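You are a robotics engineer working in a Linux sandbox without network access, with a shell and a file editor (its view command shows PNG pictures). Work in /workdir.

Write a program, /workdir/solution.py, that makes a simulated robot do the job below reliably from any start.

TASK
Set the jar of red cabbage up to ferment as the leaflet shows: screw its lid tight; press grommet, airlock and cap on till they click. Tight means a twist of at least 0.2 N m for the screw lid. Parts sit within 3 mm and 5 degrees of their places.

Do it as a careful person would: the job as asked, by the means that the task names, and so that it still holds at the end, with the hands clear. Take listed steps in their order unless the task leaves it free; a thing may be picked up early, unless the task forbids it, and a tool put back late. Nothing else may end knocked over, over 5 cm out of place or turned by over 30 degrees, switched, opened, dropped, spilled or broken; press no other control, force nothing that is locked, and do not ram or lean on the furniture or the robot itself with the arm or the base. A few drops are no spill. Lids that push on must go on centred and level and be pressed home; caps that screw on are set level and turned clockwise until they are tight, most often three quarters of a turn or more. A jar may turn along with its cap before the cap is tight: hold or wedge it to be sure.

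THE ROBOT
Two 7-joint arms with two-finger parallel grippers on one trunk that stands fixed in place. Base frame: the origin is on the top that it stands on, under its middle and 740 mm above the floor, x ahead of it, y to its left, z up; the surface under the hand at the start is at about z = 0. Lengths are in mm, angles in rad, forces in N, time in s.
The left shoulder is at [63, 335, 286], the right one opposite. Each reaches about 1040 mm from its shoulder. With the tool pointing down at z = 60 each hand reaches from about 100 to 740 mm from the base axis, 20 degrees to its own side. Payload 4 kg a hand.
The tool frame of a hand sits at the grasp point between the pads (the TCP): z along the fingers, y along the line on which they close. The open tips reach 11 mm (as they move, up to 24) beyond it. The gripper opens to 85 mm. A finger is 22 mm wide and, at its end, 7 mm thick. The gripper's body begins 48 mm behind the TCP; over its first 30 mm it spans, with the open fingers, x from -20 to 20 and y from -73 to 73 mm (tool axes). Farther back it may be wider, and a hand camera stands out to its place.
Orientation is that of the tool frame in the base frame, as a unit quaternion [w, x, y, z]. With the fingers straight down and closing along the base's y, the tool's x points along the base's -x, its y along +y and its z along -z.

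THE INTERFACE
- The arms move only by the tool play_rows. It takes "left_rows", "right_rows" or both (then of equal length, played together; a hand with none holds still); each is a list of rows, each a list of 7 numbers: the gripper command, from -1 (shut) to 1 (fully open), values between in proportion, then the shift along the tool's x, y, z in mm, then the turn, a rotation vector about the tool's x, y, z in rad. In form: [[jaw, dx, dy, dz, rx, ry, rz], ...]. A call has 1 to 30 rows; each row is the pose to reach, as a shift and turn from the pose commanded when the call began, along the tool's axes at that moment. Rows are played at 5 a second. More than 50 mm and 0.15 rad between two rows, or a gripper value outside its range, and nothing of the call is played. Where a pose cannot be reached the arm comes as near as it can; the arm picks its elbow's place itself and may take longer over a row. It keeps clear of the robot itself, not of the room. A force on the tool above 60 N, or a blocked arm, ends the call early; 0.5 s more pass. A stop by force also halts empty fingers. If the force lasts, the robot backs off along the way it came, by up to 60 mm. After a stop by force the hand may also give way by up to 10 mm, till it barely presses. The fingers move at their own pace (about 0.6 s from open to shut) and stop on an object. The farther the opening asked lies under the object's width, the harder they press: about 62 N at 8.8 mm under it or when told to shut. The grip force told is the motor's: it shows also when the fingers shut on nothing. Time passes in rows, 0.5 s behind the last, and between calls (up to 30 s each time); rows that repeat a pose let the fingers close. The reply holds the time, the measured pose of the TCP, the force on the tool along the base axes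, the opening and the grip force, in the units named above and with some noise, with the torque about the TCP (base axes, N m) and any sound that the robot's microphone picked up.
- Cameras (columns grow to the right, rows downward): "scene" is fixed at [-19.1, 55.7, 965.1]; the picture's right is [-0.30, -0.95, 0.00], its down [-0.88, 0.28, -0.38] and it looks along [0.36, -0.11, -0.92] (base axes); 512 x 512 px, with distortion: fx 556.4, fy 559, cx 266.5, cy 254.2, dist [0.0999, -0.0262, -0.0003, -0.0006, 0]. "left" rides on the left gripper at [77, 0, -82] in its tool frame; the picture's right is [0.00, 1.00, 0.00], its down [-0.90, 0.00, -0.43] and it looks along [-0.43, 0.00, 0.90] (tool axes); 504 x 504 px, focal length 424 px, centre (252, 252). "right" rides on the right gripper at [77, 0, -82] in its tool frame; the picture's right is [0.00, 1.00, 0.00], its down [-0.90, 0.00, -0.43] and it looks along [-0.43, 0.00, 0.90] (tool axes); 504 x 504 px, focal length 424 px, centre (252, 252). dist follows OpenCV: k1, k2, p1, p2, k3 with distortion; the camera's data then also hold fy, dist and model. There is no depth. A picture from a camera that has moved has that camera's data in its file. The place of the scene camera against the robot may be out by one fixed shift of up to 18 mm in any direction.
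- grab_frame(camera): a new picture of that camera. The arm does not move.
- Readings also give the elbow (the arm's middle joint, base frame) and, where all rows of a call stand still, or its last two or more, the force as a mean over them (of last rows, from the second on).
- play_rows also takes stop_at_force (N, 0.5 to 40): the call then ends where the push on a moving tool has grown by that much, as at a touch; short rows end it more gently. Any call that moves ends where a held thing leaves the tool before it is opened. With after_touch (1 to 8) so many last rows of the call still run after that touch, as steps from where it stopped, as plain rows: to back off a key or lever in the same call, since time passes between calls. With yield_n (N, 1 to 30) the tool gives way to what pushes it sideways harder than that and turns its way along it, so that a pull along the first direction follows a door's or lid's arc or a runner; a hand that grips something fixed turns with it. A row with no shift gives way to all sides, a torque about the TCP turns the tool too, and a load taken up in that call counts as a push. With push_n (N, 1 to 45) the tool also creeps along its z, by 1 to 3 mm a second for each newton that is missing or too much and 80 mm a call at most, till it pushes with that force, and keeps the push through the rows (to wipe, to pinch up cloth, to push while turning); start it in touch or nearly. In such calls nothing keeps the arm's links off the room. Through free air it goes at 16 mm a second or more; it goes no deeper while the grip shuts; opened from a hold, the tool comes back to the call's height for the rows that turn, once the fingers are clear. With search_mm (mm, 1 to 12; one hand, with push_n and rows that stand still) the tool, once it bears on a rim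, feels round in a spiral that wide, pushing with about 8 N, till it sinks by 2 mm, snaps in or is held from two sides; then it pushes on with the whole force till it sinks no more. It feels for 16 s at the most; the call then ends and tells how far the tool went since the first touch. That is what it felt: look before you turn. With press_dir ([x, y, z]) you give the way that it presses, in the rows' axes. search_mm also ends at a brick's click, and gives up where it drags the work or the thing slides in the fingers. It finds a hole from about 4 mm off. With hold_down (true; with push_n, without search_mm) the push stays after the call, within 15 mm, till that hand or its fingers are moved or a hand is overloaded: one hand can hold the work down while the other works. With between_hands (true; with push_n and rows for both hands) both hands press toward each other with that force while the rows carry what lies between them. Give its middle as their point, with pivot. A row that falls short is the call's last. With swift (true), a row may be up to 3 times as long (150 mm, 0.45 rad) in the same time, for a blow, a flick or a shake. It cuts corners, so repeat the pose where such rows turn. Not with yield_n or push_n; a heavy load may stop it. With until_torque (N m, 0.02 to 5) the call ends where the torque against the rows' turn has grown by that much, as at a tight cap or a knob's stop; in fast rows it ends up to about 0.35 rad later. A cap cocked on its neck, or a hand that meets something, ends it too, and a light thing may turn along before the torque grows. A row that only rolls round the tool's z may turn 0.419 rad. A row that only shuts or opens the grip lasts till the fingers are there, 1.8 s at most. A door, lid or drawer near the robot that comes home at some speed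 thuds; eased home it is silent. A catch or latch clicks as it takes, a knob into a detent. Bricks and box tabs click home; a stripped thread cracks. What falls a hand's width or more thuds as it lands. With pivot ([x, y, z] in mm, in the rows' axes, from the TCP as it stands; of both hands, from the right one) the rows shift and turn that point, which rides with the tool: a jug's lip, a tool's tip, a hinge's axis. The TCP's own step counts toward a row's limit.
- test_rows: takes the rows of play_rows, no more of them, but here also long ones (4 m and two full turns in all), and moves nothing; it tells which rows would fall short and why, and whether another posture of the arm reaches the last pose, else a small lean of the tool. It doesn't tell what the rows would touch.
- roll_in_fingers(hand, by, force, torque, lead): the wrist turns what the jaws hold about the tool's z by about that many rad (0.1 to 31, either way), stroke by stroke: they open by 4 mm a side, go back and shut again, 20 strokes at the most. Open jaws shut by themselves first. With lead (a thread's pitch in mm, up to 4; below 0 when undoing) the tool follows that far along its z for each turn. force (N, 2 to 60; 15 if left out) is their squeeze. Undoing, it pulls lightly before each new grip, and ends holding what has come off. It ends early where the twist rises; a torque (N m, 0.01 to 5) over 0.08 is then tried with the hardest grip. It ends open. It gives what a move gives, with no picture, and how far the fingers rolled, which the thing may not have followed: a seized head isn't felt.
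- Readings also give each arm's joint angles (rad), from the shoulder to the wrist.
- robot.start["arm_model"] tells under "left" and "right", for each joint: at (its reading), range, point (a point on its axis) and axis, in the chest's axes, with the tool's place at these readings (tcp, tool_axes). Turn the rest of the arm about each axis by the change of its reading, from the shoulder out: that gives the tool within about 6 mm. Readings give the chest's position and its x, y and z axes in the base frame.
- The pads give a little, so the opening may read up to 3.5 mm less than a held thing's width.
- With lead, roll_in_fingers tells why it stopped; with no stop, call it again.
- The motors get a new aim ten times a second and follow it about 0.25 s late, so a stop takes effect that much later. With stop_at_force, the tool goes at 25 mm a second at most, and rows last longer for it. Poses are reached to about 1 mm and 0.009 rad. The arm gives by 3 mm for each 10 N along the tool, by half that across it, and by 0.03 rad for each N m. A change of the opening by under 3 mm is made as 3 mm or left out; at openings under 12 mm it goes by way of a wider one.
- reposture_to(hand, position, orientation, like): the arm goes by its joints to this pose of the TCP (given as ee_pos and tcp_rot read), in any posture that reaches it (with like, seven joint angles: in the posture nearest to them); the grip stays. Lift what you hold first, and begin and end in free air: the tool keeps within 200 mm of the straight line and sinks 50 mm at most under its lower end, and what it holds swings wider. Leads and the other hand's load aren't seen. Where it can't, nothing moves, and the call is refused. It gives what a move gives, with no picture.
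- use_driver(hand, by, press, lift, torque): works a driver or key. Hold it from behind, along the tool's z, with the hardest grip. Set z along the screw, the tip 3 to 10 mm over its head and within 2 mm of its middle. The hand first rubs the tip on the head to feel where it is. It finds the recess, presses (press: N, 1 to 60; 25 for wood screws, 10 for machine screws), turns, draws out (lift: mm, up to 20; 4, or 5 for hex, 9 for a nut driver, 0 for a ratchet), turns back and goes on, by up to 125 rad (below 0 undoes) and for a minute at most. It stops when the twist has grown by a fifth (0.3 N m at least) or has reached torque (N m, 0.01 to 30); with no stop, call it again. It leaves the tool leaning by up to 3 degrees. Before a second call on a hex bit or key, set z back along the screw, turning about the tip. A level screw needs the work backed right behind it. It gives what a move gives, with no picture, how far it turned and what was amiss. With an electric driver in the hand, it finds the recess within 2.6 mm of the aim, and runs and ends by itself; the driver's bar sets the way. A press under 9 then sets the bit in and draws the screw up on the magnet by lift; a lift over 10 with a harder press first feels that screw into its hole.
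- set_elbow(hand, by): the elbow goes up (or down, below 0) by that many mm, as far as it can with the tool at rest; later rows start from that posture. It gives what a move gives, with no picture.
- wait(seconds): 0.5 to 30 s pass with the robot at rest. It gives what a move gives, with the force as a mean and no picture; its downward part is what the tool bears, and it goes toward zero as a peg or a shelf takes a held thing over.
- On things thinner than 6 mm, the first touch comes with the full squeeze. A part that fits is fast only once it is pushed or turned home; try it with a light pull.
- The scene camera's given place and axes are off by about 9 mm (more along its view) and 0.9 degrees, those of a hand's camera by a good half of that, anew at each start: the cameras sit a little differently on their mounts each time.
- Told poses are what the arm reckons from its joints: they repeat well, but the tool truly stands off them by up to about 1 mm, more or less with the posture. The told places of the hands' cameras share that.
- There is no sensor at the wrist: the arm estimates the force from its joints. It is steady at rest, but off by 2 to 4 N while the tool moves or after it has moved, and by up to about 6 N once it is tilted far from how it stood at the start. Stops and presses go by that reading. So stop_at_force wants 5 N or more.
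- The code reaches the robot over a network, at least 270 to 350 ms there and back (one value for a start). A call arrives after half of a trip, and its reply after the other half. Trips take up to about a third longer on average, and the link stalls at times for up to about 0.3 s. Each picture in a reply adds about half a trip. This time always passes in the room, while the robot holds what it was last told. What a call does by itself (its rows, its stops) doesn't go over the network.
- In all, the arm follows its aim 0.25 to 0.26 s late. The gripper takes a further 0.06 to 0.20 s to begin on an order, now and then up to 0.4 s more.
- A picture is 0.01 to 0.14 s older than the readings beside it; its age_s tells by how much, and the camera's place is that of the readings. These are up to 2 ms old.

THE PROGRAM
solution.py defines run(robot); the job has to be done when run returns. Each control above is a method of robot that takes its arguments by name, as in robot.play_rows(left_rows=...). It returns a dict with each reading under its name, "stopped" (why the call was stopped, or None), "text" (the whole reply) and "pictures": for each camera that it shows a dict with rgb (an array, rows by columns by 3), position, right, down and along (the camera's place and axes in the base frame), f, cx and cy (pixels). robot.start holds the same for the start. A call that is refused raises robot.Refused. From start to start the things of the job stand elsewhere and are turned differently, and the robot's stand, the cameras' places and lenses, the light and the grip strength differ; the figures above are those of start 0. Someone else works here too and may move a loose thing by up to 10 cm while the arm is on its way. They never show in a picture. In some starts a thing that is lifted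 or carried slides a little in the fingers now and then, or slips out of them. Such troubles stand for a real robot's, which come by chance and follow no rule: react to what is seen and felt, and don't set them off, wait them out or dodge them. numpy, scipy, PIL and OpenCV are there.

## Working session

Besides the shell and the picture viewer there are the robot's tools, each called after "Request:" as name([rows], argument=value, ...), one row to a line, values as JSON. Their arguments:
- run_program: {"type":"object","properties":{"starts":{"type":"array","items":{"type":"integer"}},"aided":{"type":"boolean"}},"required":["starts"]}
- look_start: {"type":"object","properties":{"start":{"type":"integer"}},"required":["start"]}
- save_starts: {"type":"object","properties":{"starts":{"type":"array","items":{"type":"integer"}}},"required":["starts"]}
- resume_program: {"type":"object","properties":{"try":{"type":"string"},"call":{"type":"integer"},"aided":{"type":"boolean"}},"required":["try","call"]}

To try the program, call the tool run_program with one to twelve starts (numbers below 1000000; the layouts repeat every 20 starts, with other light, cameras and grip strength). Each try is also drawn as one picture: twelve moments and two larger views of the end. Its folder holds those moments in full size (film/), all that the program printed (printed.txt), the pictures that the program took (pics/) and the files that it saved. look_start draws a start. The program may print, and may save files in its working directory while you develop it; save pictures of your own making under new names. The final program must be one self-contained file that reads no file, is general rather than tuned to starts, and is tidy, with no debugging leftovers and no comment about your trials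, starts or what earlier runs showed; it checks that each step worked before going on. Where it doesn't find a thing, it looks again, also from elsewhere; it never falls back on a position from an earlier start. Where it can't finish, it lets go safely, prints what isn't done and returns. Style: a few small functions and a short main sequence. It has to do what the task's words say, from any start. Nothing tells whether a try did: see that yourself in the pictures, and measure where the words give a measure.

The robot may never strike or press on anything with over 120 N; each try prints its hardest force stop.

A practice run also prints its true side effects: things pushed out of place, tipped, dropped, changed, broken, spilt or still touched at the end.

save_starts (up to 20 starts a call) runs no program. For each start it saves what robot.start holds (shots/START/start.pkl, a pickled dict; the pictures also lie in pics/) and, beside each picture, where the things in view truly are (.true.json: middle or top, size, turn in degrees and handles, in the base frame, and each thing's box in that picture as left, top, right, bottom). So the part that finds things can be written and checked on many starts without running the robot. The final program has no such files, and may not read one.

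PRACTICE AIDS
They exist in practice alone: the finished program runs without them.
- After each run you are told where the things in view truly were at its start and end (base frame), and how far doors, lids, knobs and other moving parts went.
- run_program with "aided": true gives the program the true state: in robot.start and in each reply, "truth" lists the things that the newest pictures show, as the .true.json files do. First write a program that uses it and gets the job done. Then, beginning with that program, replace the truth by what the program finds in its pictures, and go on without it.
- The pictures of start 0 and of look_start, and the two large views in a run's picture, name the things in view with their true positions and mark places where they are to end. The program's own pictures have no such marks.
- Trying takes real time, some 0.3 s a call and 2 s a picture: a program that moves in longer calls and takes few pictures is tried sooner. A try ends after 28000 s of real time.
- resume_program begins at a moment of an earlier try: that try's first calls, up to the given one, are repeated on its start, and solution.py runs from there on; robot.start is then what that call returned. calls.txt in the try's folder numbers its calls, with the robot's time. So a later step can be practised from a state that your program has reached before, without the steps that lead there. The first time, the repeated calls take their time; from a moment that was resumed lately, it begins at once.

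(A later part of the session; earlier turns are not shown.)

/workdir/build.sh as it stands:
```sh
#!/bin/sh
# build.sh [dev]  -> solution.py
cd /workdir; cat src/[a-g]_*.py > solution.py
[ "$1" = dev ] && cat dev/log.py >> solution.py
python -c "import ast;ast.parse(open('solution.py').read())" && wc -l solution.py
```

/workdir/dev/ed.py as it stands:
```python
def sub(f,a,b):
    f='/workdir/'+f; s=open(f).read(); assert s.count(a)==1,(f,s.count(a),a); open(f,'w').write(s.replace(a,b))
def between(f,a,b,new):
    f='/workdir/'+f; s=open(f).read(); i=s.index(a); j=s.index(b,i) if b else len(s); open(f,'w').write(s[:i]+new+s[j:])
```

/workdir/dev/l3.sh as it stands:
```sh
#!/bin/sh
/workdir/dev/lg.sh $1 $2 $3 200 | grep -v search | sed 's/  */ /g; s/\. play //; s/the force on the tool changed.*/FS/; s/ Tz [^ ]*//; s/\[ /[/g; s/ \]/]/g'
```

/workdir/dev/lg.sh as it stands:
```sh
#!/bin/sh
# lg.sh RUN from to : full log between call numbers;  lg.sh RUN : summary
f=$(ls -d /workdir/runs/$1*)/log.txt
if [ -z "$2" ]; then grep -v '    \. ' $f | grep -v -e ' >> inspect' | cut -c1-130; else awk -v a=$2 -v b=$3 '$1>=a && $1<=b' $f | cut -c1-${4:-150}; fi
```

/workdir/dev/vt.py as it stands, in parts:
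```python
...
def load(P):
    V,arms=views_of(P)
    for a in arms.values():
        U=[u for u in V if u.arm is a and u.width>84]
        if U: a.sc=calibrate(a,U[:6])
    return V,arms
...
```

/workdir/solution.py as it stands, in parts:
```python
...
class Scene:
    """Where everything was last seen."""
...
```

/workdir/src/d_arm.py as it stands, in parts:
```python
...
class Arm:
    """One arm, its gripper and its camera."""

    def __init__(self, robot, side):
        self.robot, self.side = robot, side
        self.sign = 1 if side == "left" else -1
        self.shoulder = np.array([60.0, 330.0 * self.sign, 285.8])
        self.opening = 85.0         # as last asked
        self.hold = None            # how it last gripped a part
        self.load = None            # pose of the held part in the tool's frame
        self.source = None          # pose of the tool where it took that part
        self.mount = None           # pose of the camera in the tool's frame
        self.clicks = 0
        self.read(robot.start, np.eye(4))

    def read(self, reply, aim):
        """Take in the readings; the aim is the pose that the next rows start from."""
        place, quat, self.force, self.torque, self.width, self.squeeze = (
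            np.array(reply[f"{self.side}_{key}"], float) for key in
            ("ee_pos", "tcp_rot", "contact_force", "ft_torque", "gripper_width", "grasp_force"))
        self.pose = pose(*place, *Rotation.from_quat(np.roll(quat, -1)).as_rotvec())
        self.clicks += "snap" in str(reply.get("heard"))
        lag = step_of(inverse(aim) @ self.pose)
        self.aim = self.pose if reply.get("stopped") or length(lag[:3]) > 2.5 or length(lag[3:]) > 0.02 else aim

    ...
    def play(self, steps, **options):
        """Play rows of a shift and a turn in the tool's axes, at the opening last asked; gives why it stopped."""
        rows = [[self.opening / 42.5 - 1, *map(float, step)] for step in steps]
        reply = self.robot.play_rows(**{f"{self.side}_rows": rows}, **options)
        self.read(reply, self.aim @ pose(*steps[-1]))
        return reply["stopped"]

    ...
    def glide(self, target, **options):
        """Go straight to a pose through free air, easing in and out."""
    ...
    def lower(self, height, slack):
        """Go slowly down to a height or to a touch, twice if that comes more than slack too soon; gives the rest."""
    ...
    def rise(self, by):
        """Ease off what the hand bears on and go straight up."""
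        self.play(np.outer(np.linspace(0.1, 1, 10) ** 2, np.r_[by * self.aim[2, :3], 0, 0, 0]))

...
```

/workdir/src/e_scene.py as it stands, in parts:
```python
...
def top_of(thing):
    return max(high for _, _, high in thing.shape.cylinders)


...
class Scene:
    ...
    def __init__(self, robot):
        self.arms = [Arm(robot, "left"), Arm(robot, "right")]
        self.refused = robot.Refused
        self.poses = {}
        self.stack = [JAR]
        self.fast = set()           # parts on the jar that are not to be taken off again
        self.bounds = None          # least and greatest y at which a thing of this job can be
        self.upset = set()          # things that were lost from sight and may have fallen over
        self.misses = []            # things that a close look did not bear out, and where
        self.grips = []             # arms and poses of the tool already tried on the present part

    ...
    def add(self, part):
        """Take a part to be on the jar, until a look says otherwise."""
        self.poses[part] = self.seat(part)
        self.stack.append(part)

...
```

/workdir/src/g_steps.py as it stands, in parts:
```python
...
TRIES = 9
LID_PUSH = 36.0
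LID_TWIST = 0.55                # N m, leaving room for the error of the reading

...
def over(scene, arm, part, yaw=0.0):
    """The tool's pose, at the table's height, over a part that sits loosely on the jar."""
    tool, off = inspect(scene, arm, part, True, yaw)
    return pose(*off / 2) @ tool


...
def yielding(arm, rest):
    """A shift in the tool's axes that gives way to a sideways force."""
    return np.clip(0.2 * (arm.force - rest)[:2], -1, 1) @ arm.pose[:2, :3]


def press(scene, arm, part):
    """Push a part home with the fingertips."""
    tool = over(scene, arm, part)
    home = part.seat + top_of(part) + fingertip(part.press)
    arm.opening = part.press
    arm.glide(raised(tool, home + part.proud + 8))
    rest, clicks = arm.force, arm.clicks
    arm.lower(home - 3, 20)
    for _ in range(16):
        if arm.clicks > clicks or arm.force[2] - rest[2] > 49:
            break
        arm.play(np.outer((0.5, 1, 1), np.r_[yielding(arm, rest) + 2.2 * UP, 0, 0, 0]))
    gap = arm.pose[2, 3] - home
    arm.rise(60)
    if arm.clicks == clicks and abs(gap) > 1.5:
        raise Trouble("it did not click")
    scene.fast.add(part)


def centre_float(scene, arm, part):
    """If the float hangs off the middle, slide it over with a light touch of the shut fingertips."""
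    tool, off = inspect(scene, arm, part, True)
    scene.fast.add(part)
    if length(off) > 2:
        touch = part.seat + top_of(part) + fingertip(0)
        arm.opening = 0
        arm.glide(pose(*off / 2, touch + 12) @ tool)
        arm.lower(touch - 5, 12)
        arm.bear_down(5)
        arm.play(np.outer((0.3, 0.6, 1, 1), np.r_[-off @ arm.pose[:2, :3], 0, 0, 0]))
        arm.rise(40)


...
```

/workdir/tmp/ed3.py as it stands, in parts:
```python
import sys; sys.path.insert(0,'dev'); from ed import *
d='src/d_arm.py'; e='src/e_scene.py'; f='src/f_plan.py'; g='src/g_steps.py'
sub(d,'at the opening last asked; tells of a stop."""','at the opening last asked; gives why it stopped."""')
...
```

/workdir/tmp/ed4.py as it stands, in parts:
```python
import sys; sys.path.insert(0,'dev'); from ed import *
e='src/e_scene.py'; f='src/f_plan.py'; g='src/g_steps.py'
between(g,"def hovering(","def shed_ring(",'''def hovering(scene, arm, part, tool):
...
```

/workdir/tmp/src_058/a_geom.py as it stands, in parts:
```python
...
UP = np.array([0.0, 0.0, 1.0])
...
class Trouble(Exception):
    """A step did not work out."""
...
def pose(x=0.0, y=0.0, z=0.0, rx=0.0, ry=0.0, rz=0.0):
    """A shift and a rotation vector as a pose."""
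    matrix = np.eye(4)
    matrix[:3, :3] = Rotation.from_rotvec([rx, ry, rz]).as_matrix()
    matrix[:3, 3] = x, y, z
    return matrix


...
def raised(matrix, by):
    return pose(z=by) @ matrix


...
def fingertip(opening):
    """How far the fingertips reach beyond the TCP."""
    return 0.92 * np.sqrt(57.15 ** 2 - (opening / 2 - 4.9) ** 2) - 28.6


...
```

```bash
cd /workdir && dev/l3.sh 060_start143 264 340 | grep -v "repo\|grab" | grep "fit\|snap\|>>\|w 12\|w 0" | cut -c1-150; python - <<'EOF'
import pickle
P=pickle.load(open('/workdir/runs/060_start143/pics.pkl','rb'))
for p in P[42:]:
    t=p['truth']; print(p['n'],[(x['name'][-7:],x['centre'][2],x.get('tilt')) for x in t if x['name'] in('grommet','airlock cup','float','airlock cap','screw lid') and abs(x['centre'][0]-301)<5])
EOF
ls runs/060_start143 runs/060_start143/film
```

```text
266 752 fit pic51 screw lid 0.55 moved [-0.4 0.3 0.] tilt 0.0 err [-0.5 -0.4 0.] true [301.0, 65.0, 142.0] tilt 0
266 752 fit pic51 airlock cup 0.75/75/75 moved [0.2 0.1 0.3] tilt 0.0 err [-0.4 -0.3 0.3] true [301.0, 65.0, 190.0] tilt 0
266 752 >> take float
270 769 fit pic52 float 0.56 moved [-0.1 0.1 0.] tilt 0.0 err [-0.7 -0.2 0.] true [30.0, 125.0, 17.0] tilt 0
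272 773 fit pic53 float 0.53 moved [-0.3 -0.7 0.] tilt 0.0 err [-1. -0.9 0.] true [30.0, 125.0, 17.0] tilt 0
276 782 >> set_on right float
277 782 fit pic54 float 0.52/51/58 moved [-0.3 0.9 0.2] tilt 0.0 err [-0.8 -0.4 0.7] true [29.0, 125.0, 107.0] tilt 0
280 789 fit pic55 float 0.53/53/55 moved [0. -0.2 -0.4] tilt 0.9 err [-0.8 -0.9 -0.5] true [315.0, 12.0, 320.0] tilt 0
280 789 fit pic55 airlock cup 0.82 moved [0.2 -0.4 0.] tilt 0.0 err [-0.3 -0.8 0.] true [301.0, 65.0, 190.0] tilt 0
282 791 fit pic56 float 0.50/50/54 moved [-0. 0.2 0.1] tilt 0.8 err [-0.5 -1. 0.2] true [300.0, 65.0, 257.0] tilt 0
282 791 fit pic56 airlock cup 0.74 moved [-0.1 0.2 0.] tilt 0.0 err [-0.4 -0.6 0.] true [301.0, 65.0, 190.0] tilt 0
286 801 >> centre_float right float
286 801 >> inspect right float 
290 808 fit pic57 airlock cup 0.76 moved [-0. -0. 0.] tilt 0.0 err [-0.4 -0.6 0.] true [301.0, 65.0, 190.0] tilt 0
290 808 fit pic57 float 0.52/51/52 moved [-1.5 -0.1 0.7] tilt 0.0 err [-0.9 -0.7 -0.3] true [300.0, 65.0, 205.0] tilt 0
290 808 >> inspect right float 
294 814 fit pic58 airlock cup 0.76 moved [-0. 0.2 0.] tilt 0.0 err [-0.4 -0.5 0.] true [301.0, 65.0, 190.0] tilt 0
294 814 fit pic58 float 0.52/51/55 moved [-1.5 -0.1 0.7] tilt 0.0 err [-0.9 -0.5 -0.3] true [300.0, 65.0, 205.0] tilt 0
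294 814 >> take airlock cap
298 834 fit pic59 airlock cap 0.64 moved [0.8 0.1 0.] tilt 0.0 err [-0.1 -0.2 -0.5] true [192.0, 56.0, 8.0] tilt 0
300 838 fit pic60 airlock cap 0.65 moved [-0.1 -0.1 0.] tilt 0.0 err [-0.2 -0.3 -0.5] true [192.0, 56.0, 8.0] tilt 0
304 846 >> set_on right airlock cap
305 846 fit pic61 airlock cap 0.59/58/58 moved [0.5 -0.2 0.4] tilt 0.6 err [-0.9 -0.3 0.3] true [192.0, 55.0, 98.0] tilt 0
308 852 fit pic62 airlock cap 0.67/67/68 moved [-0.1 0.1 0.2] tilt 0.3 err [-0.1 -1. 0.6] true [353.0, 51.0, 310.0] tilt 0
308 852 fit pic62 airlock cup 0.92 moved [-0.1 -0.4 0.] tilt 0.0 err [-0.5 -0.9 0.] true [301.0, 65.0, 190.0] tilt 0
310 855 fit pic63 airlock cap 0.67/66/67 moved [0.1 -0. -0.1] tilt 0.3 err [-0.2 -0.9 0.8] true [300.0, 64.0, 247.0] tilt 0
310 855 fit pic63 airlock cup 0.76 moved [0.1 0.1 0.] tilt 0.0 err [-0.4 -0.7 0.] true [301.0, 65.0, 190.0] tilt 0
314 864 >> press right airlock cap
314 864 >> inspect right airlock cap 
318 874 fit pic64 screw lid 0.52 moved [0.3 0.3 0.] tilt 0.0 err [-0.2 -0.4 0.] true [301.0, 65.0, 142.0] tilt 0
318 874 fit pic64 airlock cap 0.70/70/71 moved [-0.6 -0.6 -0.8] tilt 0.0 err [-0.7 -0. 0.7] true [301.0, 64.0, 223.0] tilt 0
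327 888 r [300.8 64.2 253.5] F [-1. -1.2 24.2] w 11.5 g0 q [-0. -0.] snap 
328 891 >> inspect right airlock cap 
332 896 fit pic65 screw lid 0.53 moved [-0.2 0.1 0.] tilt 0.0 err [-0.3 -0.3 0.] true [301.0, 65.0, 142.0] tilt 0
332 896 fit pic65 airlock cap 0.70/70/72 moved [-0.4 -0.7 1.2] tilt 0.0 err [-0.8 -1. 0.2] true [301.0, 65.0, 223.0] tilt 0
208 [('rew lid', 142.0, 0), ('grommet', 188.0, 0)]
218 [('rew lid', 142.0, 0), ('grommet', 168.0, 0)]
229 [('rew lid', 142.0, 0), ('grommet', 166.0, 0)]
233 [('rew lid', 142.0, 0), ('grommet', 166.0, 0)]
235 [('rew lid', 142.0, 0), ('grommet', 166.0, 0)]
240 [('rew lid', 142.0, 0), ('grommet', 166.0, 0)]
244 [('rew lid', 142.0, 0), ('grommet', 166.0, 0)]
246 [('rew lid', 142.0, 0), ('grommet', 166.0, 0), ('ock cup', 226.0, 1)]
254 [('rew lid', 142.0, 0), ('grommet', 166.0, 0), ('ock cup', 191.0, 0)]
266 [('rew lid', 142.0, 0), ('grommet', 166.0, 0), ('ock cup', 190.0, 0)]
270 [('rew lid', 142.0, 0), ('grommet', 166.0, 0), ('ock cup', 190.0, 0)]
272 [('rew lid', 142.0, 0), ('grommet', 166.0, 0), ('ock cup', 190.0, 0)]
277 [('rew lid', 142.0, 0), ('grommet', 166.0, 0), ('ock cup', 190.0, 0)]
280 [('rew lid', 142.0, 0), ('grommet', 166.0, 0), ('ock cup', 190.0, 0)]
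282 [('float', 257.0, 0), ('rew lid', 142.0, 0), ('grommet', 166.0, 0), ('ock cup', 190.0, 0)]
290 [('float', 205.0, 0), ('rew lid', 142.0, 0), ('grommet', 166.0, 0), ('ock cup', 190.0, 0)]
294 [('float', 205.0, 0), ('rew lid', 142.0, 0), ('grommet', 166.0, 0), ('ock cup', 190.0, 0)]
298 [('float', 205.0, 0), ('rew lid', 142.0, 0), ('grommet', 166.0, 0), ('ock cup', 190.0, 0)]
300 [('float', 205.0, 0), ('rew lid', 142.0, 0), ('grommet', 166.0, 0), ('ock cup', 190.0, 0)]
305 [('float', 205.0, 0), ('rew lid', 142.0, 0), ('grommet', 166.0, 0), ('ock cup', 190.0, 0)]
308 [('float', 205.0, 0), ('rew lid', 142.0, 0), ('grommet', 166.0, 0), ('ock cup', 190.0, 0)]
310 [('float', 205.0, 0), ('rew lid', 142.0, 0), ('grommet', 166.0, 0), ('ock cup', 190.0, 0), ('ock cap', 247.0, 0)]
318 [('float', 205.0, 0), ('rew lid', 142.0, 0), ('grommet', 166.0, 0), ('ock cup', 190.0, 0), ('ock cap', 223.0, 0)]
332 [('float', 206.0, 0), ('rew lid', 142.0, 0), ('grommet', 168.0, 0), ('ock cup', 191.0, 0), ('ock cap', 223.0, 0)]
runs/060_start143:
calls.txt
film
film.png
log.txt
pics
pics.pkl
printed.txt
solution.py

runs/060_start143/film:
00_0s.png
01_43s.png
02_76s.png
03_142s.png
04_181s.png
05_233s.png
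06_311s.png
07_393s.png
08_486s.png
09_607s.png
10_751s.png
11_906s.png
```

```bash
cd /workdir && dev/lg.sh 060_start143 310 332 220 | cut -c1-200; sed -n '318,332p' runs/060_start143/calls.txt | cut -c1-260; cat runs/060_start143/printed.txt
```

```text
310   855 fit pic63 airlock cap 0.67/66/67 moved [ 0.1 -0.  -0.1] tilt 0.3 err [-0.2 -0.9  0.8] true [300.0, 64.0, 247.0] tilt 0
310   855 fit pic63 airlock cup 0.76 moved [0.1 0.1 0. ] tilt 0.0 err [-0.4 -0.7  0. ] true [301.0, 65.0, 190.0] tilt 0
311   857    . play r [300.   64.1 263.6] F [1.6 0.  2.6] Tz 0.15 w 42.8 g17 q [0.1 1.9]   
312   860    . play r [300.7  64.5 241.4] F [ 0.4 -0.8  2.2] Tz 0.06 w 42.8 g17 q [0.1 1.9] stop  the force on the tool changed by as 
313   862    . play r [299.9  63.7 241.5] F [-0.8 -0.3  0.7] Tz 0.02 w 51.1 g0 q [0.1 1.9]   
314   864    . play r [299.9  64.4 277.6] F [-0.9  0.1  0. ] Tz -0.27 w 51.1 g0 q [0.1 1.9]   
314   864 >> press  right airlock cap
314   864 >> inspect  right airlock cap  
315   866    . play r [300.5  64.1 340.2] F [0.2 0.1 1.9] Tz 0.01 w 51.1 g0 q [0.1 1.9]   
316   872    . repo r [300.5  64.5 340.1] F [-0.8 -0.4  0.6] Tz -0.08 w 51.1 g0 q [-0.  0.]   
317   874    . play r [301.   63.9 289. ] F [-0.4 -1.1  1. ] Tz 0.11 w 85.1 g0 q [-0.  0.]   
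318   874 fit pic64 screw lid 0.52 moved [0.3 0.3 0. ] tilt 0.0 err [-0.2 -0.4  0. ] true [301.0, 65.0, 142.0] tilt 0
318   874 fit pic64 airlock cap 0.70/70/71 moved [-0.6 -0.6 -0.8] tilt 0.0 err [-0.7 -0.   0.7] true [301.0, 64.0, 223.0] tilt 0
319   876    . play r [301.   64.2 266.5] F [-1.1 -0.1  0.9] Tz -0.01 w 11.5 g0 q [-0. -0.]   
320   878    . play r [301.2  64.3 255. ] F [-1.3 -1.1  2.6] Tz 0.05 w 11.5 g0 q [-0. -0.] stop  the force on the tool changed by as 
321   880    . play r [300.9  64.1 254.9] F [-1.3 -1.8  4.9] Tz 0.0 w 11.5 g0 q [-0. -0.]   
322   881    . play r [300.6  64.5 255. ] F [-0.4 -1.2  7.7] Tz 0.01 w 11.5 g0 q [-0. -0.]   
323   882    . play r [300.8  64.2 254.9] F [-1.5 -0.4 10.7] Tz 0.02 w 11.5 g0 q [-0. -0.]   
324   884    . play r [300.7  64.5 254.7] F [-1.7 -1.8 14.2] Tz 0.01 w 11.5 g0 q [-0. -0.]   
325   885    . play r [300.9  64.5 254.6] F [-2.4 -1.5 17.5] Tz 0.01 w 11.5 g0 q [-0. -0.]   
326   887    . play r [300.9  64.5 254.5] F [-1.4 -1.2 20.7] Tz -0.02 w 11.5 g0 q [-0. -0.]   
327   888    . play r [300.8  64.2 253.5] F [-1.  -1.2 24.2] Tz -0.03 w 11.5 g0 q [-0. -0.]  snap 
328   891    . play r [300.   63.2 299.8] F [ 0.6 -0.2  0.4] Tz -0.2 w 11.5 g0 q [-0. -0.]  pop 
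328   891 >> inspect  right airlock cap 
329   893    . play r [300.5  63.  339.6] F [-0.3  0.   1.1] Tz -0.18 w 11.5 g0 q [-0. -0.]   
330   894    . repo r [300.7  64.4 339.5] F [1.1 0.1 1.6] Tz -0.14 w 11.5 g0 q [-0. -0.]   
331   896    . play r [300.7  64.9 284.3] F [-0.6 -0.3 -0.2] Tz 0.03 w 85.1 g0 q [-0. -0.]   
332   896 fit pic65 screw lid 0.53 moved [-0.2  0.1  0. ] tilt 0.0 err [-0.3 -0.3  0. ] true [301.0, 65.0, 142.0] tilt 0
332   896 fit pic65 airlock cap 0.70/70/72 moved [-0.4 -0.7  1.2] tilt 0.0 err [-0.8 -1.   0.2] true [301.0, 65.0, 223.0] tilt 0
318 874.1 s grab_frame
319 875.8 s play_rows
320 878.1 s play_rows
321 879.5 s play_rows
322 881.0 s play_rows
323 882.4 s play_rows
324 883.9 s play_rows
325 885.3 s play_rows
326 886.8 s play_rows
327 888.3 s play_rows
328 891.1 s play_rows
329 892.8 s play_rows
330 893.9 s reposture_to
331 895.6 s play_rows
332 895.9 s grab_frame
```

```bash
cd /workdir && for r in 058_start116 060_start129 060_start134 060_start149 059_start123; do echo == $r; awk '/>> press .* airlock cap/{f=1} f' runs/$r/log.txt | grep -a "play" | head -16 | tail -14 | cut -c1-125 | sed 's/  */ /g' | grep -v "w 85"; done
```

```text
== 058_start116
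365 1022 . play r [300.6 -59.2 339.7] F [-0.8 0.7 -2.3] Tz -0.13 w 51.5 g0 q [-0.1 0.7] 
369 1029 . play r [301.1 -58.5 266.6] F [-0.2 2. 0. ] Tz 0.2 w 12.1 g0 q [-0. 0.] 
370 1032 . play r [301.7 -58. 254.8] F [-1.9 1.4 0.1] Tz -0.05 w 12.1 g0 q [-0. 0.] stop the force on the tool chang
371 1033 . play r [301.2 -58.3 254.7] F [-2.4 0.6 3. ] Tz 0.1 w 12.1 g0 q [-0. 0.] 
372 1035 . play r [300.9 -58.4 254.4] F [-1.8 1.1 7. ] Tz 0.07 w 12.1 g0 q [-0. 0.] 
373 1036 . play r [300.9 -58.4 254.2] F [-2.1 0.9 10.9] Tz 0.1 w 12.1 g0 q [-0. 0.] 
374 1038 . play r [301.4 -58.4 253.4] F [-1.8 -0.1 13.9] Tz 0.03 w 12.1 g0 q [-0. 0.] snap 
375 1040 . play r [300. -59.1 306. ] F [-1. 1.9 -0.9] Tz -0.04 w 12.1 g0 q [-0. 0.] 
376 1042 . play r [299.7 -59.2 339.8] F [-1.5 1.6 -2.9] Tz -0.06 w 12.1 g0 q [-0. 0.] 
== 060_start129
326 919 . play r [305.8 49.3 266.2] F [-1. 2.4 0.4] Tz 0.05 w 12.4 g0 q [0. 0.] 
327 921 . play r [306.4 50.1 254.4] F [0.2 2.5 1.2] Tz 0.11 w 12.4 g0 q [0. 0.] stop the force on the tool changed by 
328 923 . play r [306.5 50.4 254.3] F [0. 2.3 4.2] Tz 0.1 w 12.4 g0 q [0. 0.] 
329 924 . play r [306.5 50.2 254.2] F [0.1 2.4 8. ] Tz 0.14 w 12.4 g0 q [0. 0.] 
330 926 . play r [307.2 50.2 254.2] F [-1.4 2.2 11.2] Tz 0.09 w 12.4 g0 q [0. 0.] 
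331 927 . play r [307.2 50.2 254.1] F [-1.3 1.4 14.7] Tz 0.12 w 12.4 g0 q [0. 0.] 
332 929 . play r [307.2 50.3 254. ] F [-1.8 0.6 18.3] Tz 0.13 w 12.4 g0 q [0. 0.] 
333 930 . play r [307.2 50.3 253.8] F [-2.5 -0.8 23.7] Tz 0.1 w 12.4 g0 q [0. 0.] 
334 932 . play r [307.1 50.2 253.4] F [-2.5 0. 26.9] Tz 0.1 w 12.4 g0 q [0. 0.] 
335 933 . play r [306.6 49.9 252.7] F [-1.9 -0.9 29.5] Tz 0.17 w 12.4 g0 q [-0. 0.] snap 
336 936 . play r [306.1 48.2 297.5] F [-0.3 3.7 -1.8] Tz -0.01 w 12.4 g0 q [-0. 0.] 
337 938 . play r [306.1 48. 339.5] F [-1.2 2.6 -1.5] Tz 0.07 w 12.4 g0 q [-0. 0.] 
== 060_start134
316 861 . play r [339.1 -56.3 339.6] F [ 1.5 0.2 -0.8] Tz -0.04 w 51.3 g0 q [ 0.2 -1. ] 
320 869 . play r [339.4 -56. 266.9] F [ 1.6 -0.2 2.6] Tz 0.04 w 12.0 g0 q [0. 0.] 
321 872 . play r [338.6 -55.7 254.8] F [1.3 0.7 2.6] Tz -0.02 w 12.0 g0 q [0. 0.] stop the force on the tool changed by
322 873 . play r [338.9 -55.5 254.7] F [1.3 0.8 5.2] Tz -0.03 w 12.0 g0 q [0. 0.] 
323 875 . play r [339. -55.3 254.5] F [ 0.3 -0.1 9.3] Tz -0.03 w 12.0 g0 q [0. 0.] 
324 876 . play r [339.1 -55.3 254.3] F [-0.4 -1.1 13.4] Tz -0.02 w 12.0 g0 q [0. 0.] 
325 878 . play r [338.8 -55.9 253.3] F [-0.8 -1.8 16.5] Tz 0.03 w 12.0 g0 q [ 0. -0.] snap 
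326 880 . play r [339.2 -55.9 305.9] F [0.2 0.5 0.2] Tz -0.18 w 12.0 g0 q [0. 0.] 
327 882 . play r [338.7 -56.2 340. ] F [ 2.5 1. -0.7] Tz -0.18 w 12.0 g0 q [-0. 0.] 
== 060_start149
349 1007 . play r [301.3 44.9 339.9] F [-1.7 0.4 0.4] Tz -0.01 w 51.1 g0 q [-0.1 2.5] 
353 1019 . play r [305.6 46.5 266.5] F [-1.2 0.6 1.4] Tz 0.21 w 12.6 g0 q [-0. 0.] 
354 1021 . play r [306. 47. 255.1] F [-2.5 0.1 2.5] Tz 0.27 w 12.6 g0 q [-0. 0.] stop the force on the tool change
355 1023 . play r [306.2 47.2 255. ] F [-2.4 0.1 5. ] Tz 0.27 w 12.6 g0 q [-0. 0.] 
356 1024 . play r [306. 47.1 254.8] F [-1.9 0.7 8.1] Tz 0.27 w 12.6 g0 q [-0. 0.] 
357 1026 . play r [306.1 47.2 254.6] F [-2. 0. 12.] Tz 0.26 w 12.6 g0 q [-0. 0.] 
358 1027 . play r [306.2 47.2 253.6] F [-2.8 -2.3 14.2] Tz 0.28 w 12.6 g0 q [-0. 0.] snap 
359 1030 . play r [305.2 47.2 306.4] F [-1.5 0.9 0.6] Tz 0.01 w 12.6 g0 q [-0. 0.] 
360 1032 . play r [305.2 46.9 339.6] F [-2.4 1.3 0.7] Tz -0.03 w 12.6 g0 q [-0. 0.] 
== 059_start123
354 1004 . play r [303.3 65.1 340.2] F [ 0.6 -0.1 0.7] Tz -0.12 w 51.1 g0 q [0.1 1.9] 
358 1015 . play r [303. 64.3 266.6] F [-0.3 0.1 1.5] Tz -0.03 w 11.7 g0 q [-0. -0.] 
359 1017 . play r [302.4 65.3 254.2] F [ 0.8 -1. 2.1] Tz 0.08 w 11.7 g0 q [-0. -0.] stop the force on the tool change
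360 1019 . play r [302.8 64.9 254. ] F [ 0. -0.3 5.2] Tz 0.05 w 11.7 g0 q [-0. -0.] 
361 1020 . play r [302.8 65.1 253.9] F [-0.2 -1.8 8.9] Tz 0.06 w 11.7 g0 q [-0. -0.] 
362 1022 . play r [302.9 64.8 253.9] F [-0.2 -0.4 11.7] Tz 0.07 w 11.7 g0 q [-0. -0.] 
363 1023 . play r [302.9 64.9 253.8] F [-0.7 -0.9 14.9] Tz 0.09 w 11.7 g0 q [-0. -0.] 
364 1024 . play r [302.9 64.9 253.7] F [-1.1 -1.6 18.5] Tz 0.08 w 11.7 g0 q [-0. -0.] 
365 1026 . play r [302.7 64.6 252.5] F [-1.9 -2.6 22.9] Tz 0.07 w 12.1 g0 q [-0. -0.] snap 
366 1029 . play r [303.1 63.2 301.1] F [ 1.3 -0.1 0.7] Tz -0.15 w 11.7 g0 q [-0. -0.] 
367 1030 . play r [303.1 63.3 339.9] F [-0.2 0.8 1.8] Tz -0.11 w 11.7 g0 q [-0. -0.] 
```

```bash
cd /workdir && grep -a " pop" runs/*/log.txt | cut -c1-190; echo; cat runs/05[4-9]*/log.txt runs/06*/log.txt | grep -a " \. " | sed 's/.* q \[[^]]*\] //' | awk '{$1=$1};1' | sed 's/^\(stop\|push,sear\|push\) *//' | grep -av "^the force\|^it sank\|^the held\|^$\|^the torque\|^it f" | cut -c1-50 | sort | uniq -c | sort -rn | head -20; grep -rn -a -i "heard\|sound" runs/015_start0/printed.txt runs/03[12]*/printed.txt 2>/dev/null | head -3 | cut -c1-300; grep -a -c "snap" runs/058_start116/log.txt; awk '/>> press .* (grommet|airlock cup)/{f=1} /take/{f=0} f' runs/058_start116/log.txt | grep -a "w 0.0\|w 2[12]" | cut -c1-125 | sed 's/  */ /g'
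```

```text
runs/039_start8/log.txt:338   847    . play r [322.7 -74.3 252.9] F [-3.9 -2.2 29.5] Tz -0.04 w 12.7 g0 q [-0.  0.]  snap, pop 
runs/043_start7/log.txt:360   908    . play r [333.8 -30.3 253.6] F [-3.2 -3.8 24.3] Tz -0.01 w 12.4 g0 q [-0.  0.]  snap, pop 
runs/057_start106/log.txt:328   881    . play r [285.5 -25.4 253.9] F [-2.2 -2.1 15.2] Tz -0.1 w 12.0 g0 q [-0. -0.]  snap, pop 
runs/059_start126/log.txt:329   883    . play r [286.8 -27.8 253.5] F [-1.9 -5.5 24. ] Tz -0.06 w 11.9 g0 q [-0. -0.]  snap, pop 
runs/060_start143/log.txt:328   891    . play r [300.   63.2 299.8] F [ 0.6 -0.2  0.4] Tz -0.2 w 11.5 g0 q [-0. -0.]  pop 

    128 snap
      2 snap, pop
      1 thud
      1 snap it sank and bears again, or is held from two 
      1 pop
runs/015_start0/printed.txt:6:push p [270.8 -95.9 199.1] F [-4.5  9.3 27.7] Tz 0.13 w 0.0 gf 7.0  {'heard': 'snap'}
runs/015_start0/printed.txt:7:['heard: snap']
3
219 625 . play r [301. -59. 209.5] F [-1.3 0.3 -1.2] Tz 0.26 w 0.0 g42 q [-0. -0.] 
220 627 . play r [300.8 -58.8 199. ] F [-3.9 2.5 -0.2] Tz 0.12 w 0.0 g42 q [-0. -0.] stop the force on the tool change
221 629 . play r [300.9 -58.7 198.9] F [-4.4 1.9 3.7] Tz 0.11 w 0.0 g42 q [-0. -0.] 
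222 630 . play r [300.7 -58.6 198.9] F [-3.8 -0.8 8.4] Tz 0.13 w 0.0 g42 q [-0. -0.] 
223 632 . play r [300.7 -58.6 198.9] F [-4.7 -0.7 14.7] Tz 0.13 w 0.0 g42 q [-0. -0.] 
224 633 . play r [300.6 -58.5 198.9] F [-3.6 -1.5 18.3] Tz 0.14 w 0.0 g43 q [-0. -0.] 
225 635 . play r [300.5 -58.5 198.9] F [-4.2 -0.5 22.1] Tz 0.14 w 0.0 g42 q [-0. -0.] 
226 636 . play r [300.4 -58.4 198.9] F [-3.4 -1.9 27.1] Tz 0.11 w 0.0 g43 q [-0. -0.] 
227 638 . play r [300.3 -58.3 198.9] F [-3.7 -2. 29.9] Tz 0.09 w 0.0 g42 q [-0. -0.] 
228 639 . play r [300.2 -58.1 199.1] F [-4.8 -2.1 35.8] Tz 0.07 w 0.0 g43 q [-0. -0.] 
229 640 . play r [300.1 -58.1 199.1] F [-4.1 -3.3 41.9] Tz 0.07 w 0.0 g43 q [-0. -0.] 
230 642 . play r [300.1 -58.1 199.1] F [-4.5 -2.1 45.5] Tz 0.08 w 0.0 g43 q [-0. -0.] 
231 643 . play r [300.1 -58.1 199.1] F [-3.6 -1.3 48.6] Tz 0.1 w 0.0 g42 q [-0. -0.] 
232 646 . play r [295.1 -61.6 235. ] F [-0.1 2. -2. ] Tz -0.09 w 0.0 g42 q [-0. -0.] 
233 648 . play r [295.1 -61. 339.9] F [-1.5 1.5 -0.4] Tz 0.01 w 0.0 g42 q [-0.1 -0. ] 
234 649 . repo r [300.8 -59. 340.8] F [-0.4 2.3 -0.8] Tz 0.08 w 0.0 g43 q [-0.1 -0. ] 
262 727 . play r [300.9 -58.3 262.2] F [-1.6 2.5 -0.6] Tz 0.07 w 22.2 g0 q [0. 0.] 
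263 730 . play r [301. -57.8 250.5] F [-1.3 1.3 0. ] Tz 0.19 w 22.2 g0 q [0. 0.] stop the force on the tool changed 
264 731 . play r [301. -58.1 250.4] F [-1.9 0.6 4.4] Tz 0.29 w 22.2 g0 q [0. 0.] 
265 733 . play r [301.4 -58.6 250.5] F [-2.4 1.1 8.4] Tz 0.28 w 22.2 g0 q [0. 0.] 
266 734 . play r [301.3 -58.5 250.4] F [-1.9 0.5 12.3] Tz 0.29 w 22.2 g0 q [0. 0.] 
267 736 . play r [301.5 -58.3 250.3] F [-2.2 -0.1 16.5] Tz 0.29 w 22.6 g0 q [0. 0.] 
268 737 . play r [301.8 -58.3 250.2] F [-3.2 0.1 22.5] Tz 0.28 w 22.6 g1 q [0. 0.] 
269 739 . play r [302.1 -58.4 250.1] F [-3.9 0.1 26. ] Tz 0.17 w 21.8 g8 q [0. 0.] 
270 740 . play r [301.9 -58.4 250. ] F [-3.5 -0.5 29.5] Tz 0.2 w 21.8 g9 q [0. 0.] 
271 742 . play r [301.4 -58.5 249.3] F [-3.4 1.9 31.2] Tz 0.07 w 21.4 g8 q [0. 0.] snap 
```

```bash
cd /workdir && python - <<'EOF'
import pickle,glob
for r in ('039_start8','043_start7','057_start106','059_start126'):
    P=pickle.load(open(f'/workdir/runs/{r}/pics.pkl','rb')); t=P[-1]['truth']
    print(r,[(x['name'][-7:],x['centre'][2]) for x in t if x['name'] in('grommet','airlock cup','float','airlock cap')])
import sys; sys.path.insert(0,'dev'); from ed import *
sub('src/d_arm.py','''    def __init__(self, robot, side):
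        self.robot, self.side = robot, side''','''    def __init__(self, robot, side, sounds):
        self.robot, self.side, self.sounds = robot, side, sounds''')
sub('src/d_arm.py','''        self.clicks = 0
''','')
sub('src/d_arm.py','''        self.clicks += "snap" in str(reply.get("heard"))
''','''        self.sounds.update(sound for sound in ("snap", "pop") if sound in str(reply.get("heard")))
''')
sub('src/e_scene.py','''        self.arms = [Arm(robot, "left"), Arm(robot, "right")]
''','''        self.sounds = set()         # of parts clicking in or popping out since the last one was pressed home
        self.arms = [Arm(robot, side, self.sounds) for side in ("left", "right")]
''')
between('src/g_steps.py','def press(scene, arm, part):','def centre_float','''def push(arm, until_click):
    """Push harder step by step, giving way sideways, and ease off the same way; gives the lowest height reached."""
    rest, way = arm.resting_force, np.zeros(6)
    for _ in range(16):
        if until_click and "snap" in arm.sounds or arm.force[2] - rest[2] > FULL_PUSH:
            break
        step = np.r_[yielding(arm, rest) + 2.2 * UP, 0, 0, 0]
        arm.play(np.outer((0.5, 1, 1), step))
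        way += step
    height = arm.pose[2, 3]
    arm.play(np.linspace(0, -way, 9)[1:])
    return height


def press(scene, arm, part):
    """Push a part home with the fingertips; after a pop, hard enough to bring home all that is under it too."""
    tool = over(scene, arm, part)
    home = part.seat + top_of(part) + fingertip(part.press)
    arm.opening = part.press
    arm.glide(raised(tool, home + part.proud + 8))
    rest, popped = arm.force, "pop" in scene.sounds
    if popped:
        scene.sounds.clear()
    arm.lower(home - 3, 20)
    gap = push(arm, rest, until_click=not popped) - home
    arm.rise(60)
    if "pop" in scene.sounds:
        raise Trouble("a part popped out")
    if "snap" not in scene.sounds and abs(gap) > 1.5:
        raise Trouble("it did not click")
    scene.sounds.clear()
    scene.fast.add(part)


''')
sub('src/g_steps.py','''def push(arm, until_click):''','''def push(arm, rest, until_click):''')
sub('src/g_steps.py','''    rest, way = arm.resting_force, np.zeros(6)
''','''    way = np.zeros(6)
''')
sub('src/g_steps.py','''LID_PUSH = 36.0
''','''FULL_PUSH = 49.0
LID_PUSH = 36.0
''')
EOF
grep -n "clicks" src/*.py dev/log.py; sed -n '/^def push/,/^def centre_float/p' src/g_steps.py; cat dev/res.sh; cat dev/ed.py
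```

```text
039_start8 [('float', 204.0), ('grommet', 166.0), ('ock cup', 190.0), ('ock cap', 222.0)]
043_start7 [('float', 204.0), ('grommet', 166.0), ('ock cup', 190.0), ('ock cap', 222.0)]
057_start106 [('float', 204.0), ('grommet', 166.0), ('ock cup', 190.0), ('ock cap', 222.0)]
059_start126 [('float', 204.0), ('grommet', 166.0), ('ock cup', 190.0), ('ock cap', 222.0)]
def push(arm, rest, until_click):
    """Push harder step by step, giving way sideways, and ease off the same way; gives the lowest height reached."""
    way = np.zeros(6)
    for _ in range(16):
        if until_click and "snap" in arm.sounds or arm.force[2] - rest[2] > FULL_PUSH:
            break
        step = np.r_[yielding(arm, rest) + 2.2 * UP, 0, 0, 0]
        arm.play(np.outer((0.5, 1, 1), step))
        way += step
    height = arm.pose[2, 3]
    arm.play(np.linspace(0, -way, 9)[1:])
    return height


def press(scene, arm, part):
    """Push a part home with the fingertips; after a pop, hard enough to bring home all that is under it too."""
    tool = over(scene, arm, part)
    home = part.seat + top_of(part) + fingertip(part.press)
    arm.opening = part.press
    arm.glide(raised(tool, home + part.proud + 8))
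    rest, popped = arm.force, "pop" in scene.sounds
    if popped:
        scene.sounds.clear()
    arm.lower(home - 3, 20)
    gap = push(arm, rest, until_click=not popped) - home
    arm.rise(60)
    if "pop" in scene.sounds:
        raise Trouble("a part popped out")
    if "snap" not in scene.sounds and abs(gap) > 1.5:
        raise Trouble("it did not click")
    scene.sounds.clear()
    scene.fast.add(part)


def centre_float(scene, arm, part):
#!/bin/sh
# res.sh N SKIP : dev build that begins with N parts on the jar and skips the first SKIP parts
cd /workdir; ./build.sh dev >/dev/null; echo "_resume($1, $2)" >> solution.py; python -c "import solution"
def sub(f,a,b):
    f='/workdir/'+f; s=open(f).read(); assert s.count(a)==1,(f,s.count(a),a); open(f,'w').write(s.replace(a,b))
def between(f,a,b,new):
    f='/workdir/'+f; s=open(f).read(); i=s.index(a); j=s.index(b,i) if b else len(s); open(f,'w').write(s[:i]+new+s[j:])
```

```bash
cd /workdir; dev/res.sh 8 7 && cat >> solution.py <<'EOF'
_i2 = Scene.__init__
def _i3(self, robot): _i2(self, robot); self.sounds.add("pop")
Scene.__init__ = _i3
EOF
grep -a ">> press .* cap" runs/059_start126/log.txt runs/057_start106/log.txt
```

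```text
runs/059_start126/log.txt:317   865 >> press  right airlock cap
runs/057_start106/log.txt:318   866 >> press  right airlock cap
```

Request:
resume_program(try="060_start143", call=329, aided=true)

```text
start 143: the program ran to its end; ended at 1054 s after 59 calls; force stops 1, the hardest at 72 N; side effects: none; picture: runs/061_start143/film.png
truly, at the start (base frame, mm): jar of red cabbage middle [301.0, 64.0, 70.0], turned -95.0 degrees; press grid middle [403.0, -176.0, 16.0], turned -14.0 degrees; stoneware weight middle [305.0, -236.0, 13.0], turned 117.0 degrees; sealing ring middle [256.0, 210.0, 19.0], turned -88.0 degrees; float middle [30.0, 125.0, 17.0], turned 179.0 degrees; screw lid middle [173.0, -60.0, 22.0], turned 178.0 degrees; grommet middle [367.0, 186.0, 36.0], turned -88.0 degrees; airlock cup middle [272.0, 357.0, 18.0], turned -53.0 degrees; airlock cap middle [192.0, 56.0, 8.0], turned 24.0 degrees; leaflet middle [518.0, 166.0, 133.0], turned -88.0 degrees; leaflet middle [721.0, 230.0, 133.0], turned 90.0 degrees; knurled nut middle [255.0, -440.0, 205.0], turned -90.0 degrees; drying rest middle [301.0, 211.0, 17.0], turned -88.0 degrees; orange t-shirt middle [757.0, -169.0, 36.0], its own corners (two of the hem, then the upper outer ends) [[836.0, -164.0, 5.0], [764.0, -172.0, 5.0], [708.0, -71.0, 5.0], [812.0, -246.0, 5.0]], the middle of its top edge [673.0, -146.0, 9.0], 20% lying open; new burr middle [220.0, -310.0, 41.0], turned -90.0 degrees; copper hopper middle [255.0, -440.0, 144.0], turned -90.0 degrees
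truly, at the end (base frame, mm): jar of red cabbage middle [299.0, 62.0, 70.0], turned -91.0 degrees; float middle [297.0, 59.0, 204.0], turned 26.0 degrees; screw lid middle [299.0, 62.0, 142.0], turned 0.0 degrees; grommet middle [299.0, 62.0, 166.0], turned -84.0 degrees; airlock cup middle [299.0, 62.0, 190.0], turned 170.0 degrees; airlock cap middle [299.0, 62.0, 222.0], turned 30.0 degrees; copper hopper middle [255.0, -440.0, 144.0], turned -90.0 degrees; scrap tray middle [240.0, -605.0, 14.0], turned -90.0 degrees; coffee mill middle [255.0, -440.0, 103.0], turned -90.0 degrees; grounds drawer middle [237.0, -440.0, 44.0], turned -90.0 degrees
```

```bash
cd /workdir && dev/lg.sh 061_start143 28 70 220 | grep -v "search\|grab" | sed 's/  */ /g' | cut -c1-170
```

```text
 29 978 . repo r [ 289.9 -130.3 339.9] F [-1.2 -0.1 2.3] Tz -0.08 w 85.1 g0 q [-0.6 2.6] 
 30 978 >> press right airlock cap
 30 978 >> inspect right airlock cap 
 31 1004 . repo r [300.9 64.2 339.7] F [0.2 0.5 1.2] Tz -0.1 w 85.1 g0 q [-0.1 -0. ] 
 32 1006 . play r [300.6 64.4 289. ] F [-0.9 -1.5 1.6] Tz 0.06 w 85.1 g0 q [-0. -0.] 
 33 1006 fit pic12 screw lid 0.57 moved [0.1 0.4 0. ] tilt 0.0 err [-0.1 -0.2 0. ] true [301.0, 65.0, 142.0] tilt 0
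 33 1006 fit pic12 airlock cap 0.72/71/73 moved [-0.5 -0.7 -1.2] tilt 0.0 err [-0.6 -0.9 0.3] true [301.0, 65.0, 223.0] tilt 0
 34 1008 . play r [300.6 64.6 266.4] F [-0.3 0. 2.8] Tz 0.0 w 12.4 g0 q [-0. -0.] 
 35 1011 . play r [300.9 65. 255. ] F [-0.5 -0.6 2.6] Tz -0.01 w 12.4 g0 q [-0. -0.] stop the force on the tool changed by as 
 36 1012 . play r [300.8 64.3 254.9] F [0.3 0.6 5. ] Tz -0.11 w 12.4 g0 q [-0. -0.] 
 37 1014 . play r [301.1 65.2 254.8] F [ 0.1 -0.4 8.4] Tz -0.11 w 12.4 g0 q [-0. -0.] 
 38 1015 . play r [300.8 65.3 254.7] F [ 1. 0.9 12.7] Tz -0.17 w 12.4 g0 q [-0. -0.] 
 39 1016 . play r [301.4 65.7 254.5] F [ 0.2 -0.9 17.5] Tz -0.02 w 12.4 g0 q [-0. -0.] 
 40 1018 . play r [302.3 66.5 255. ] F [-0.6 -3.8 3.1] Tz 0.01 w 12.4 g0 q [-0. -0.] the force on the tool passed its lim
 41 1020 . play r [302.5 66.1 253.9] F [-0.4 -0.3 3.9] Tz -0.22 w 12.4 g0 q [-0. -0.] snap 
 42 1021 . play r [302.6 66.2 253.7] F [-1. -1.6 8. ] Tz -0.2 w 12.4 g0 q [-0. -0.] 
 43 1022 . play r [302.6 66.3 253.6] F [-1.5 -2.5 11.6] Tz -0.2 w 12.4 g0 q [-0. -0.] 
 44 1024 . play r [302.6 66. 253.5] F [-1.3 -1.2 15.4] Tz -0.18 w 12.4 g0 q [-0. -0.] 
 45 1025 . play r [302.5 66.3 253.4] F [-1.1 -2.5 18.6] Tz -0.17 w 12.4 g0 q [-0. -0.] 
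 46 1027 . play r [302.5 66. 253.4] F [-1. -1.7 22.1] Tz -0.17 w 12.4 g0 q [-0. -0.] 
 47 1028 . play r [302.5 66. 253.4] F [-1.3 -2.1 25.4] Tz -0.19 w 12.4 g0 q [-0. -0.] 
 48 1030 . play r [302.2 66.1 253.3] F [-1.6 -3. 28.8] Tz -0.15 w 12.4 g0 q [-0. -0.] 
 49 1031 . play r [302.2 65.8 253.3] F [-0.7 -1.9 32.4] Tz -0.18 w 12.8 g1 q [-0. -0.] 
 50 1033 . play r [302.3 65.8 253.2] F [-1.1 -2.5 37.2] Tz -0.2 w 12.8 g1 q [-0. -0.] 
 51 1035 . play r [302.1 65.9 253.3] F [-3. -1.9 38.9] Tz -0.15 w 10.1 g10 q [-0. -0.] 
 52 1037 . play r [301.9 66.1 262.5] F [ 0. -1.4 2.3] Tz -0.1 w 12.4 g0 q [-0. -0.] the held thing left the tool; the co
 53 1040 . play r [302.1 66.2 323. ] F [-1.3 -0.2 0.4] Tz -0.08 w 12.4 g0 q [-0. -0.] 
 53 1040 >> inspect right airlock cap 
 54 1041 . play r [301.9 66. 340.2] F [ 0.2 -1.1 0.1] Tz -0.06 w 12.4 g0 q [-0. -0.] 
 55 1042 . repo r [300.4 65.3 340. ] F [-0.5 -0.6 0.7] Tz -0.19 w 12.4 g0 q [-0. -0.] 
 56 1044 . play r [300.8 64.5 284. ] F [ 1.9 -1.9 2.3] Tz -0.01 w 85.1 g0 q [-0. -0.] 
 57 1044 fit pic13 screw lid 0.55 moved [-2.8 -3.2 0. ] tilt 0.0 err [-0.9 -0.4 0. ] true [299.0, 62.0, 142.0] tilt 0
 57 1044 fit pic13 airlock cap 0.72/71/74 moved [-0.4 -0.5 0. ] tilt 0.0 err [-1.3 -0.9 0. ] true [299.0, 62.0, 222.0] tilt 0
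 58 1046 . play r [300.8 64.7 340.3] F [-0.9 -1.3 0.1] Tz -0.14 w 85.1 g0 q [-0.1 -0. ] 
 59 1054 . repo r [ 59.6 -639.7 379.9] F [-0.1 -1.9 -0.4] Tz 0.02 w 85.1 g0 q [0.4 0. ] 
```

```bash
cd /workdir && python - <<'EOF'
import sys; sys.path.insert(0,'dev'); from ed import *
sub('src/g_steps.py','''    way = np.zeros(6)
    for _ in range(16):''','''    way = np.zeros(6)
    for _ in range(20):''')
EOF
dev/res.sh 8 7
```

```text
(no output)
```

Request:
resume_program(try="060_start143", call=315, aided=true)

```text
start 143: the program ran to its end; ended at 1007 s after 48 calls; force stops 0; side effects: none; picture: runs/062_start143/film.png
truly, at the start (base frame, mm): jar of red cabbage middle [301.0, 64.0, 70.0], turned -95.0 degrees; press grid middle [403.0, -176.0, 16.0], turned -14.0 degrees; stoneware weight middle [305.0, -236.0, 13.0], turned 117.0 degrees; sealing ring middle [256.0, 210.0, 19.0], turned -88.0 degrees; float middle [30.0, 125.0, 17.0], turned 179.0 degrees; screw lid middle [173.0, -60.0, 22.0], turned 178.0 degrees; grommet middle [367.0, 186.0, 36.0], turned -88.0 degrees; airlock cup middle [272.0, 357.0, 18.0], turned -53.0 degrees; airlock cap middle [192.0, 56.0, 8.0], turned 24.0 degrees; leaflet middle [518.0, 166.0, 133.0], turned -88.0 degrees; leaflet middle [721.0, 230.0, 133.0], turned 90.0 degrees; knurled nut middle [255.0, -440.0, 205.0], turned -90.0 degrees; drying rest middle [301.0, 211.0, 17.0], turned -88.0 degrees; orange t-shirt middle [757.0, -169.0, 36.0], its own corners (two of the hem, then the upper outer ends) [[836.0, -164.0, 5.0], [764.0, -172.0, 5.0], [708.0, -71.0, 5.0], [812.0, -246.0, 5.0]], the middle of its top edge [673.0, -146.0, 9.0], 20% lying open; new burr middle [220.0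, -310.0, 41.0], turned -90.0 degrees; copper hopper middle [255.0, -440.0, 144.0], turned -90.0 degrees
truly, at the end (base frame, mm): jar of red cabbage middle [301.0, 65.0, 70.0], turned -95.0 degrees; float middle [300.0, 65.0, 205.0], turned -177.0 degrees; screw lid middle [301.0, 65.0, 142.0], turned -5.0 degrees; grommet middle [301.0, 65.0, 166.0], turned -90.0 degrees; airlock cup middle [301.0, 65.0, 190.0], turned 165.0 degrees; airlock cap middle [301.0, 65.0, 222.0], turned 25.0 degrees; copper hopper middle [255.0, -440.0, 144.0], turned -90.0 degrees; scrap tray middle [240.0, -605.0, 14.0], turned -90.0 degrees; coffee mill middle [255.0, -440.0, 103.0], turned -90.0 degrees; grounds drawer middle [237.0, -440.0, 44.0], turned -90.0 degrees
```

Request:
resume_program(try="059_start126", call=318, aided=true)

```text
start 126: the program ran to its end; ended at 1021 s after 49 calls; force stops 0; side effects: none; picture: runs/063_start126/film.png
truly, at the start (base frame, mm): jar of red cabbage middle [284.0, -27.0, 70.0], turned -68.0 degrees; press grid middle [90.0, -75.0, 16.0], turned -113.0 degrees; stoneware weight middle [473.0, -132.0, 13.0], turned -168.0 degrees; sealing ring middle [222.0, 115.0, 19.0], turned -85.0 degrees; float middle [132.0, 222.0, 17.0], turned 87.0 degrees; screw lid middle [211.0, -250.0, 22.0], turned 170.0 degrees; grommet middle [334.0, 97.0, 36.0], turned -85.0 degrees; airlock cup middle [319.0, 245.0, 18.0], turned -50.0 degrees; airlock cap middle [290.0, 326.0, 8.0], turned -120.0 degrees; leaflet middle [529.0, 130.0, 133.0], turned -90.0 degrees; drying rest middle [267.0, 118.0, 17.0], turned -85.0 degrees; leaflet middle [721.0, 180.0, 133.0], turned 90.0 degrees
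truly, at the end (base frame, mm): jar of red cabbage middle [285.0, -28.0, 70.0], turned -68.0 degrees; screw lid middle [285.0, -28.0, 142.0], turned -18.0 degrees; grommet middle [285.0, -28.0, 166.0], turned -88.0 degrees; airlock cup middle [285.0, -28.0, 190.0], turned 150.0 degrees; airlock cap middle [285.0, -28.0, 222.0], turned -121.0 degrees; knurled nut middle [255.0, -490.0, 205.0], turned -90.0 degrees; copper hopper middle [255.0, -490.0, 144.0], turned -90.0 degrees; coffee mill middle [255.0, -490.0, 103.0], turned -90.0 degrees; grounds drawer middle [237.0, -490.0, 44.0], turned -90.0 degrees; scrap tray middle [240.0, -655.0, 14.0], turned -90.0 degrees
```

Request:
resume_program(try="057_start106", call=319, aided=true)

```text
start 106: the program ran to its end; ended at 1009 s after 46 calls; force stops 0; side effects: none; picture: runs/064_start106/film.png
truly, at the start (base frame, mm): jar of red cabbage middle [284.0, -27.0, 70.0], turned -68.0 degrees; press grid middle [90.0, -75.0, 16.0], turned -113.0 degrees; stoneware weight middle [473.0, -132.0, 13.0], turned -168.0 degrees; sealing ring middle [222.0, 115.0, 19.0], turned -85.0 degrees; float middle [132.0, 222.0, 17.0], turned 87.0 degrees; screw lid middle [211.0, -250.0, 22.0], turned 170.0 degrees; grommet middle [334.0, 97.0, 36.0], turned -85.0 degrees; airlock cup middle [319.0, 245.0, 18.0], turned -50.0 degrees; airlock cap middle [290.0, 326.0, 8.0], turned -120.0 degrees; leaflet middle [529.0, 130.0, 133.0], turned -90.0 degrees; drying rest middle [267.0, 118.0, 17.0], turned -85.0 degrees; leaflet middle [721.0, 180.0, 133.0], turned 90.0 degrees
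truly, at the end (base frame, mm): jar of red cabbage middle [285.0, -27.0, 70.0], turned -71.0 degrees; screw lid middle [285.0, -27.0, 142.0], turned -22.0 degrees; grommet middle [285.0, -27.0, 166.0], turned -94.0 degrees; airlock cup middle [285.0, -27.0, 190.0], turned 143.0 degrees; airlock cap middle [285.0, -27.0, 222.0], turned -119.0 degrees; knurled nut middle [255.0, -490.0, 205.0], turned -90.0 degrees; copper hopper middle [255.0, -490.0, 144.0], turned -90.0 degrees; coffee mill middle [255.0, -490.0, 103.0], turned -90.0 degrees; grounds drawer middle [237.0, -490.0, 44.0], turned -90.0 degrees; scrap tray middle [240.0, -655.0, 14.0], turned -90.0 degrees
```

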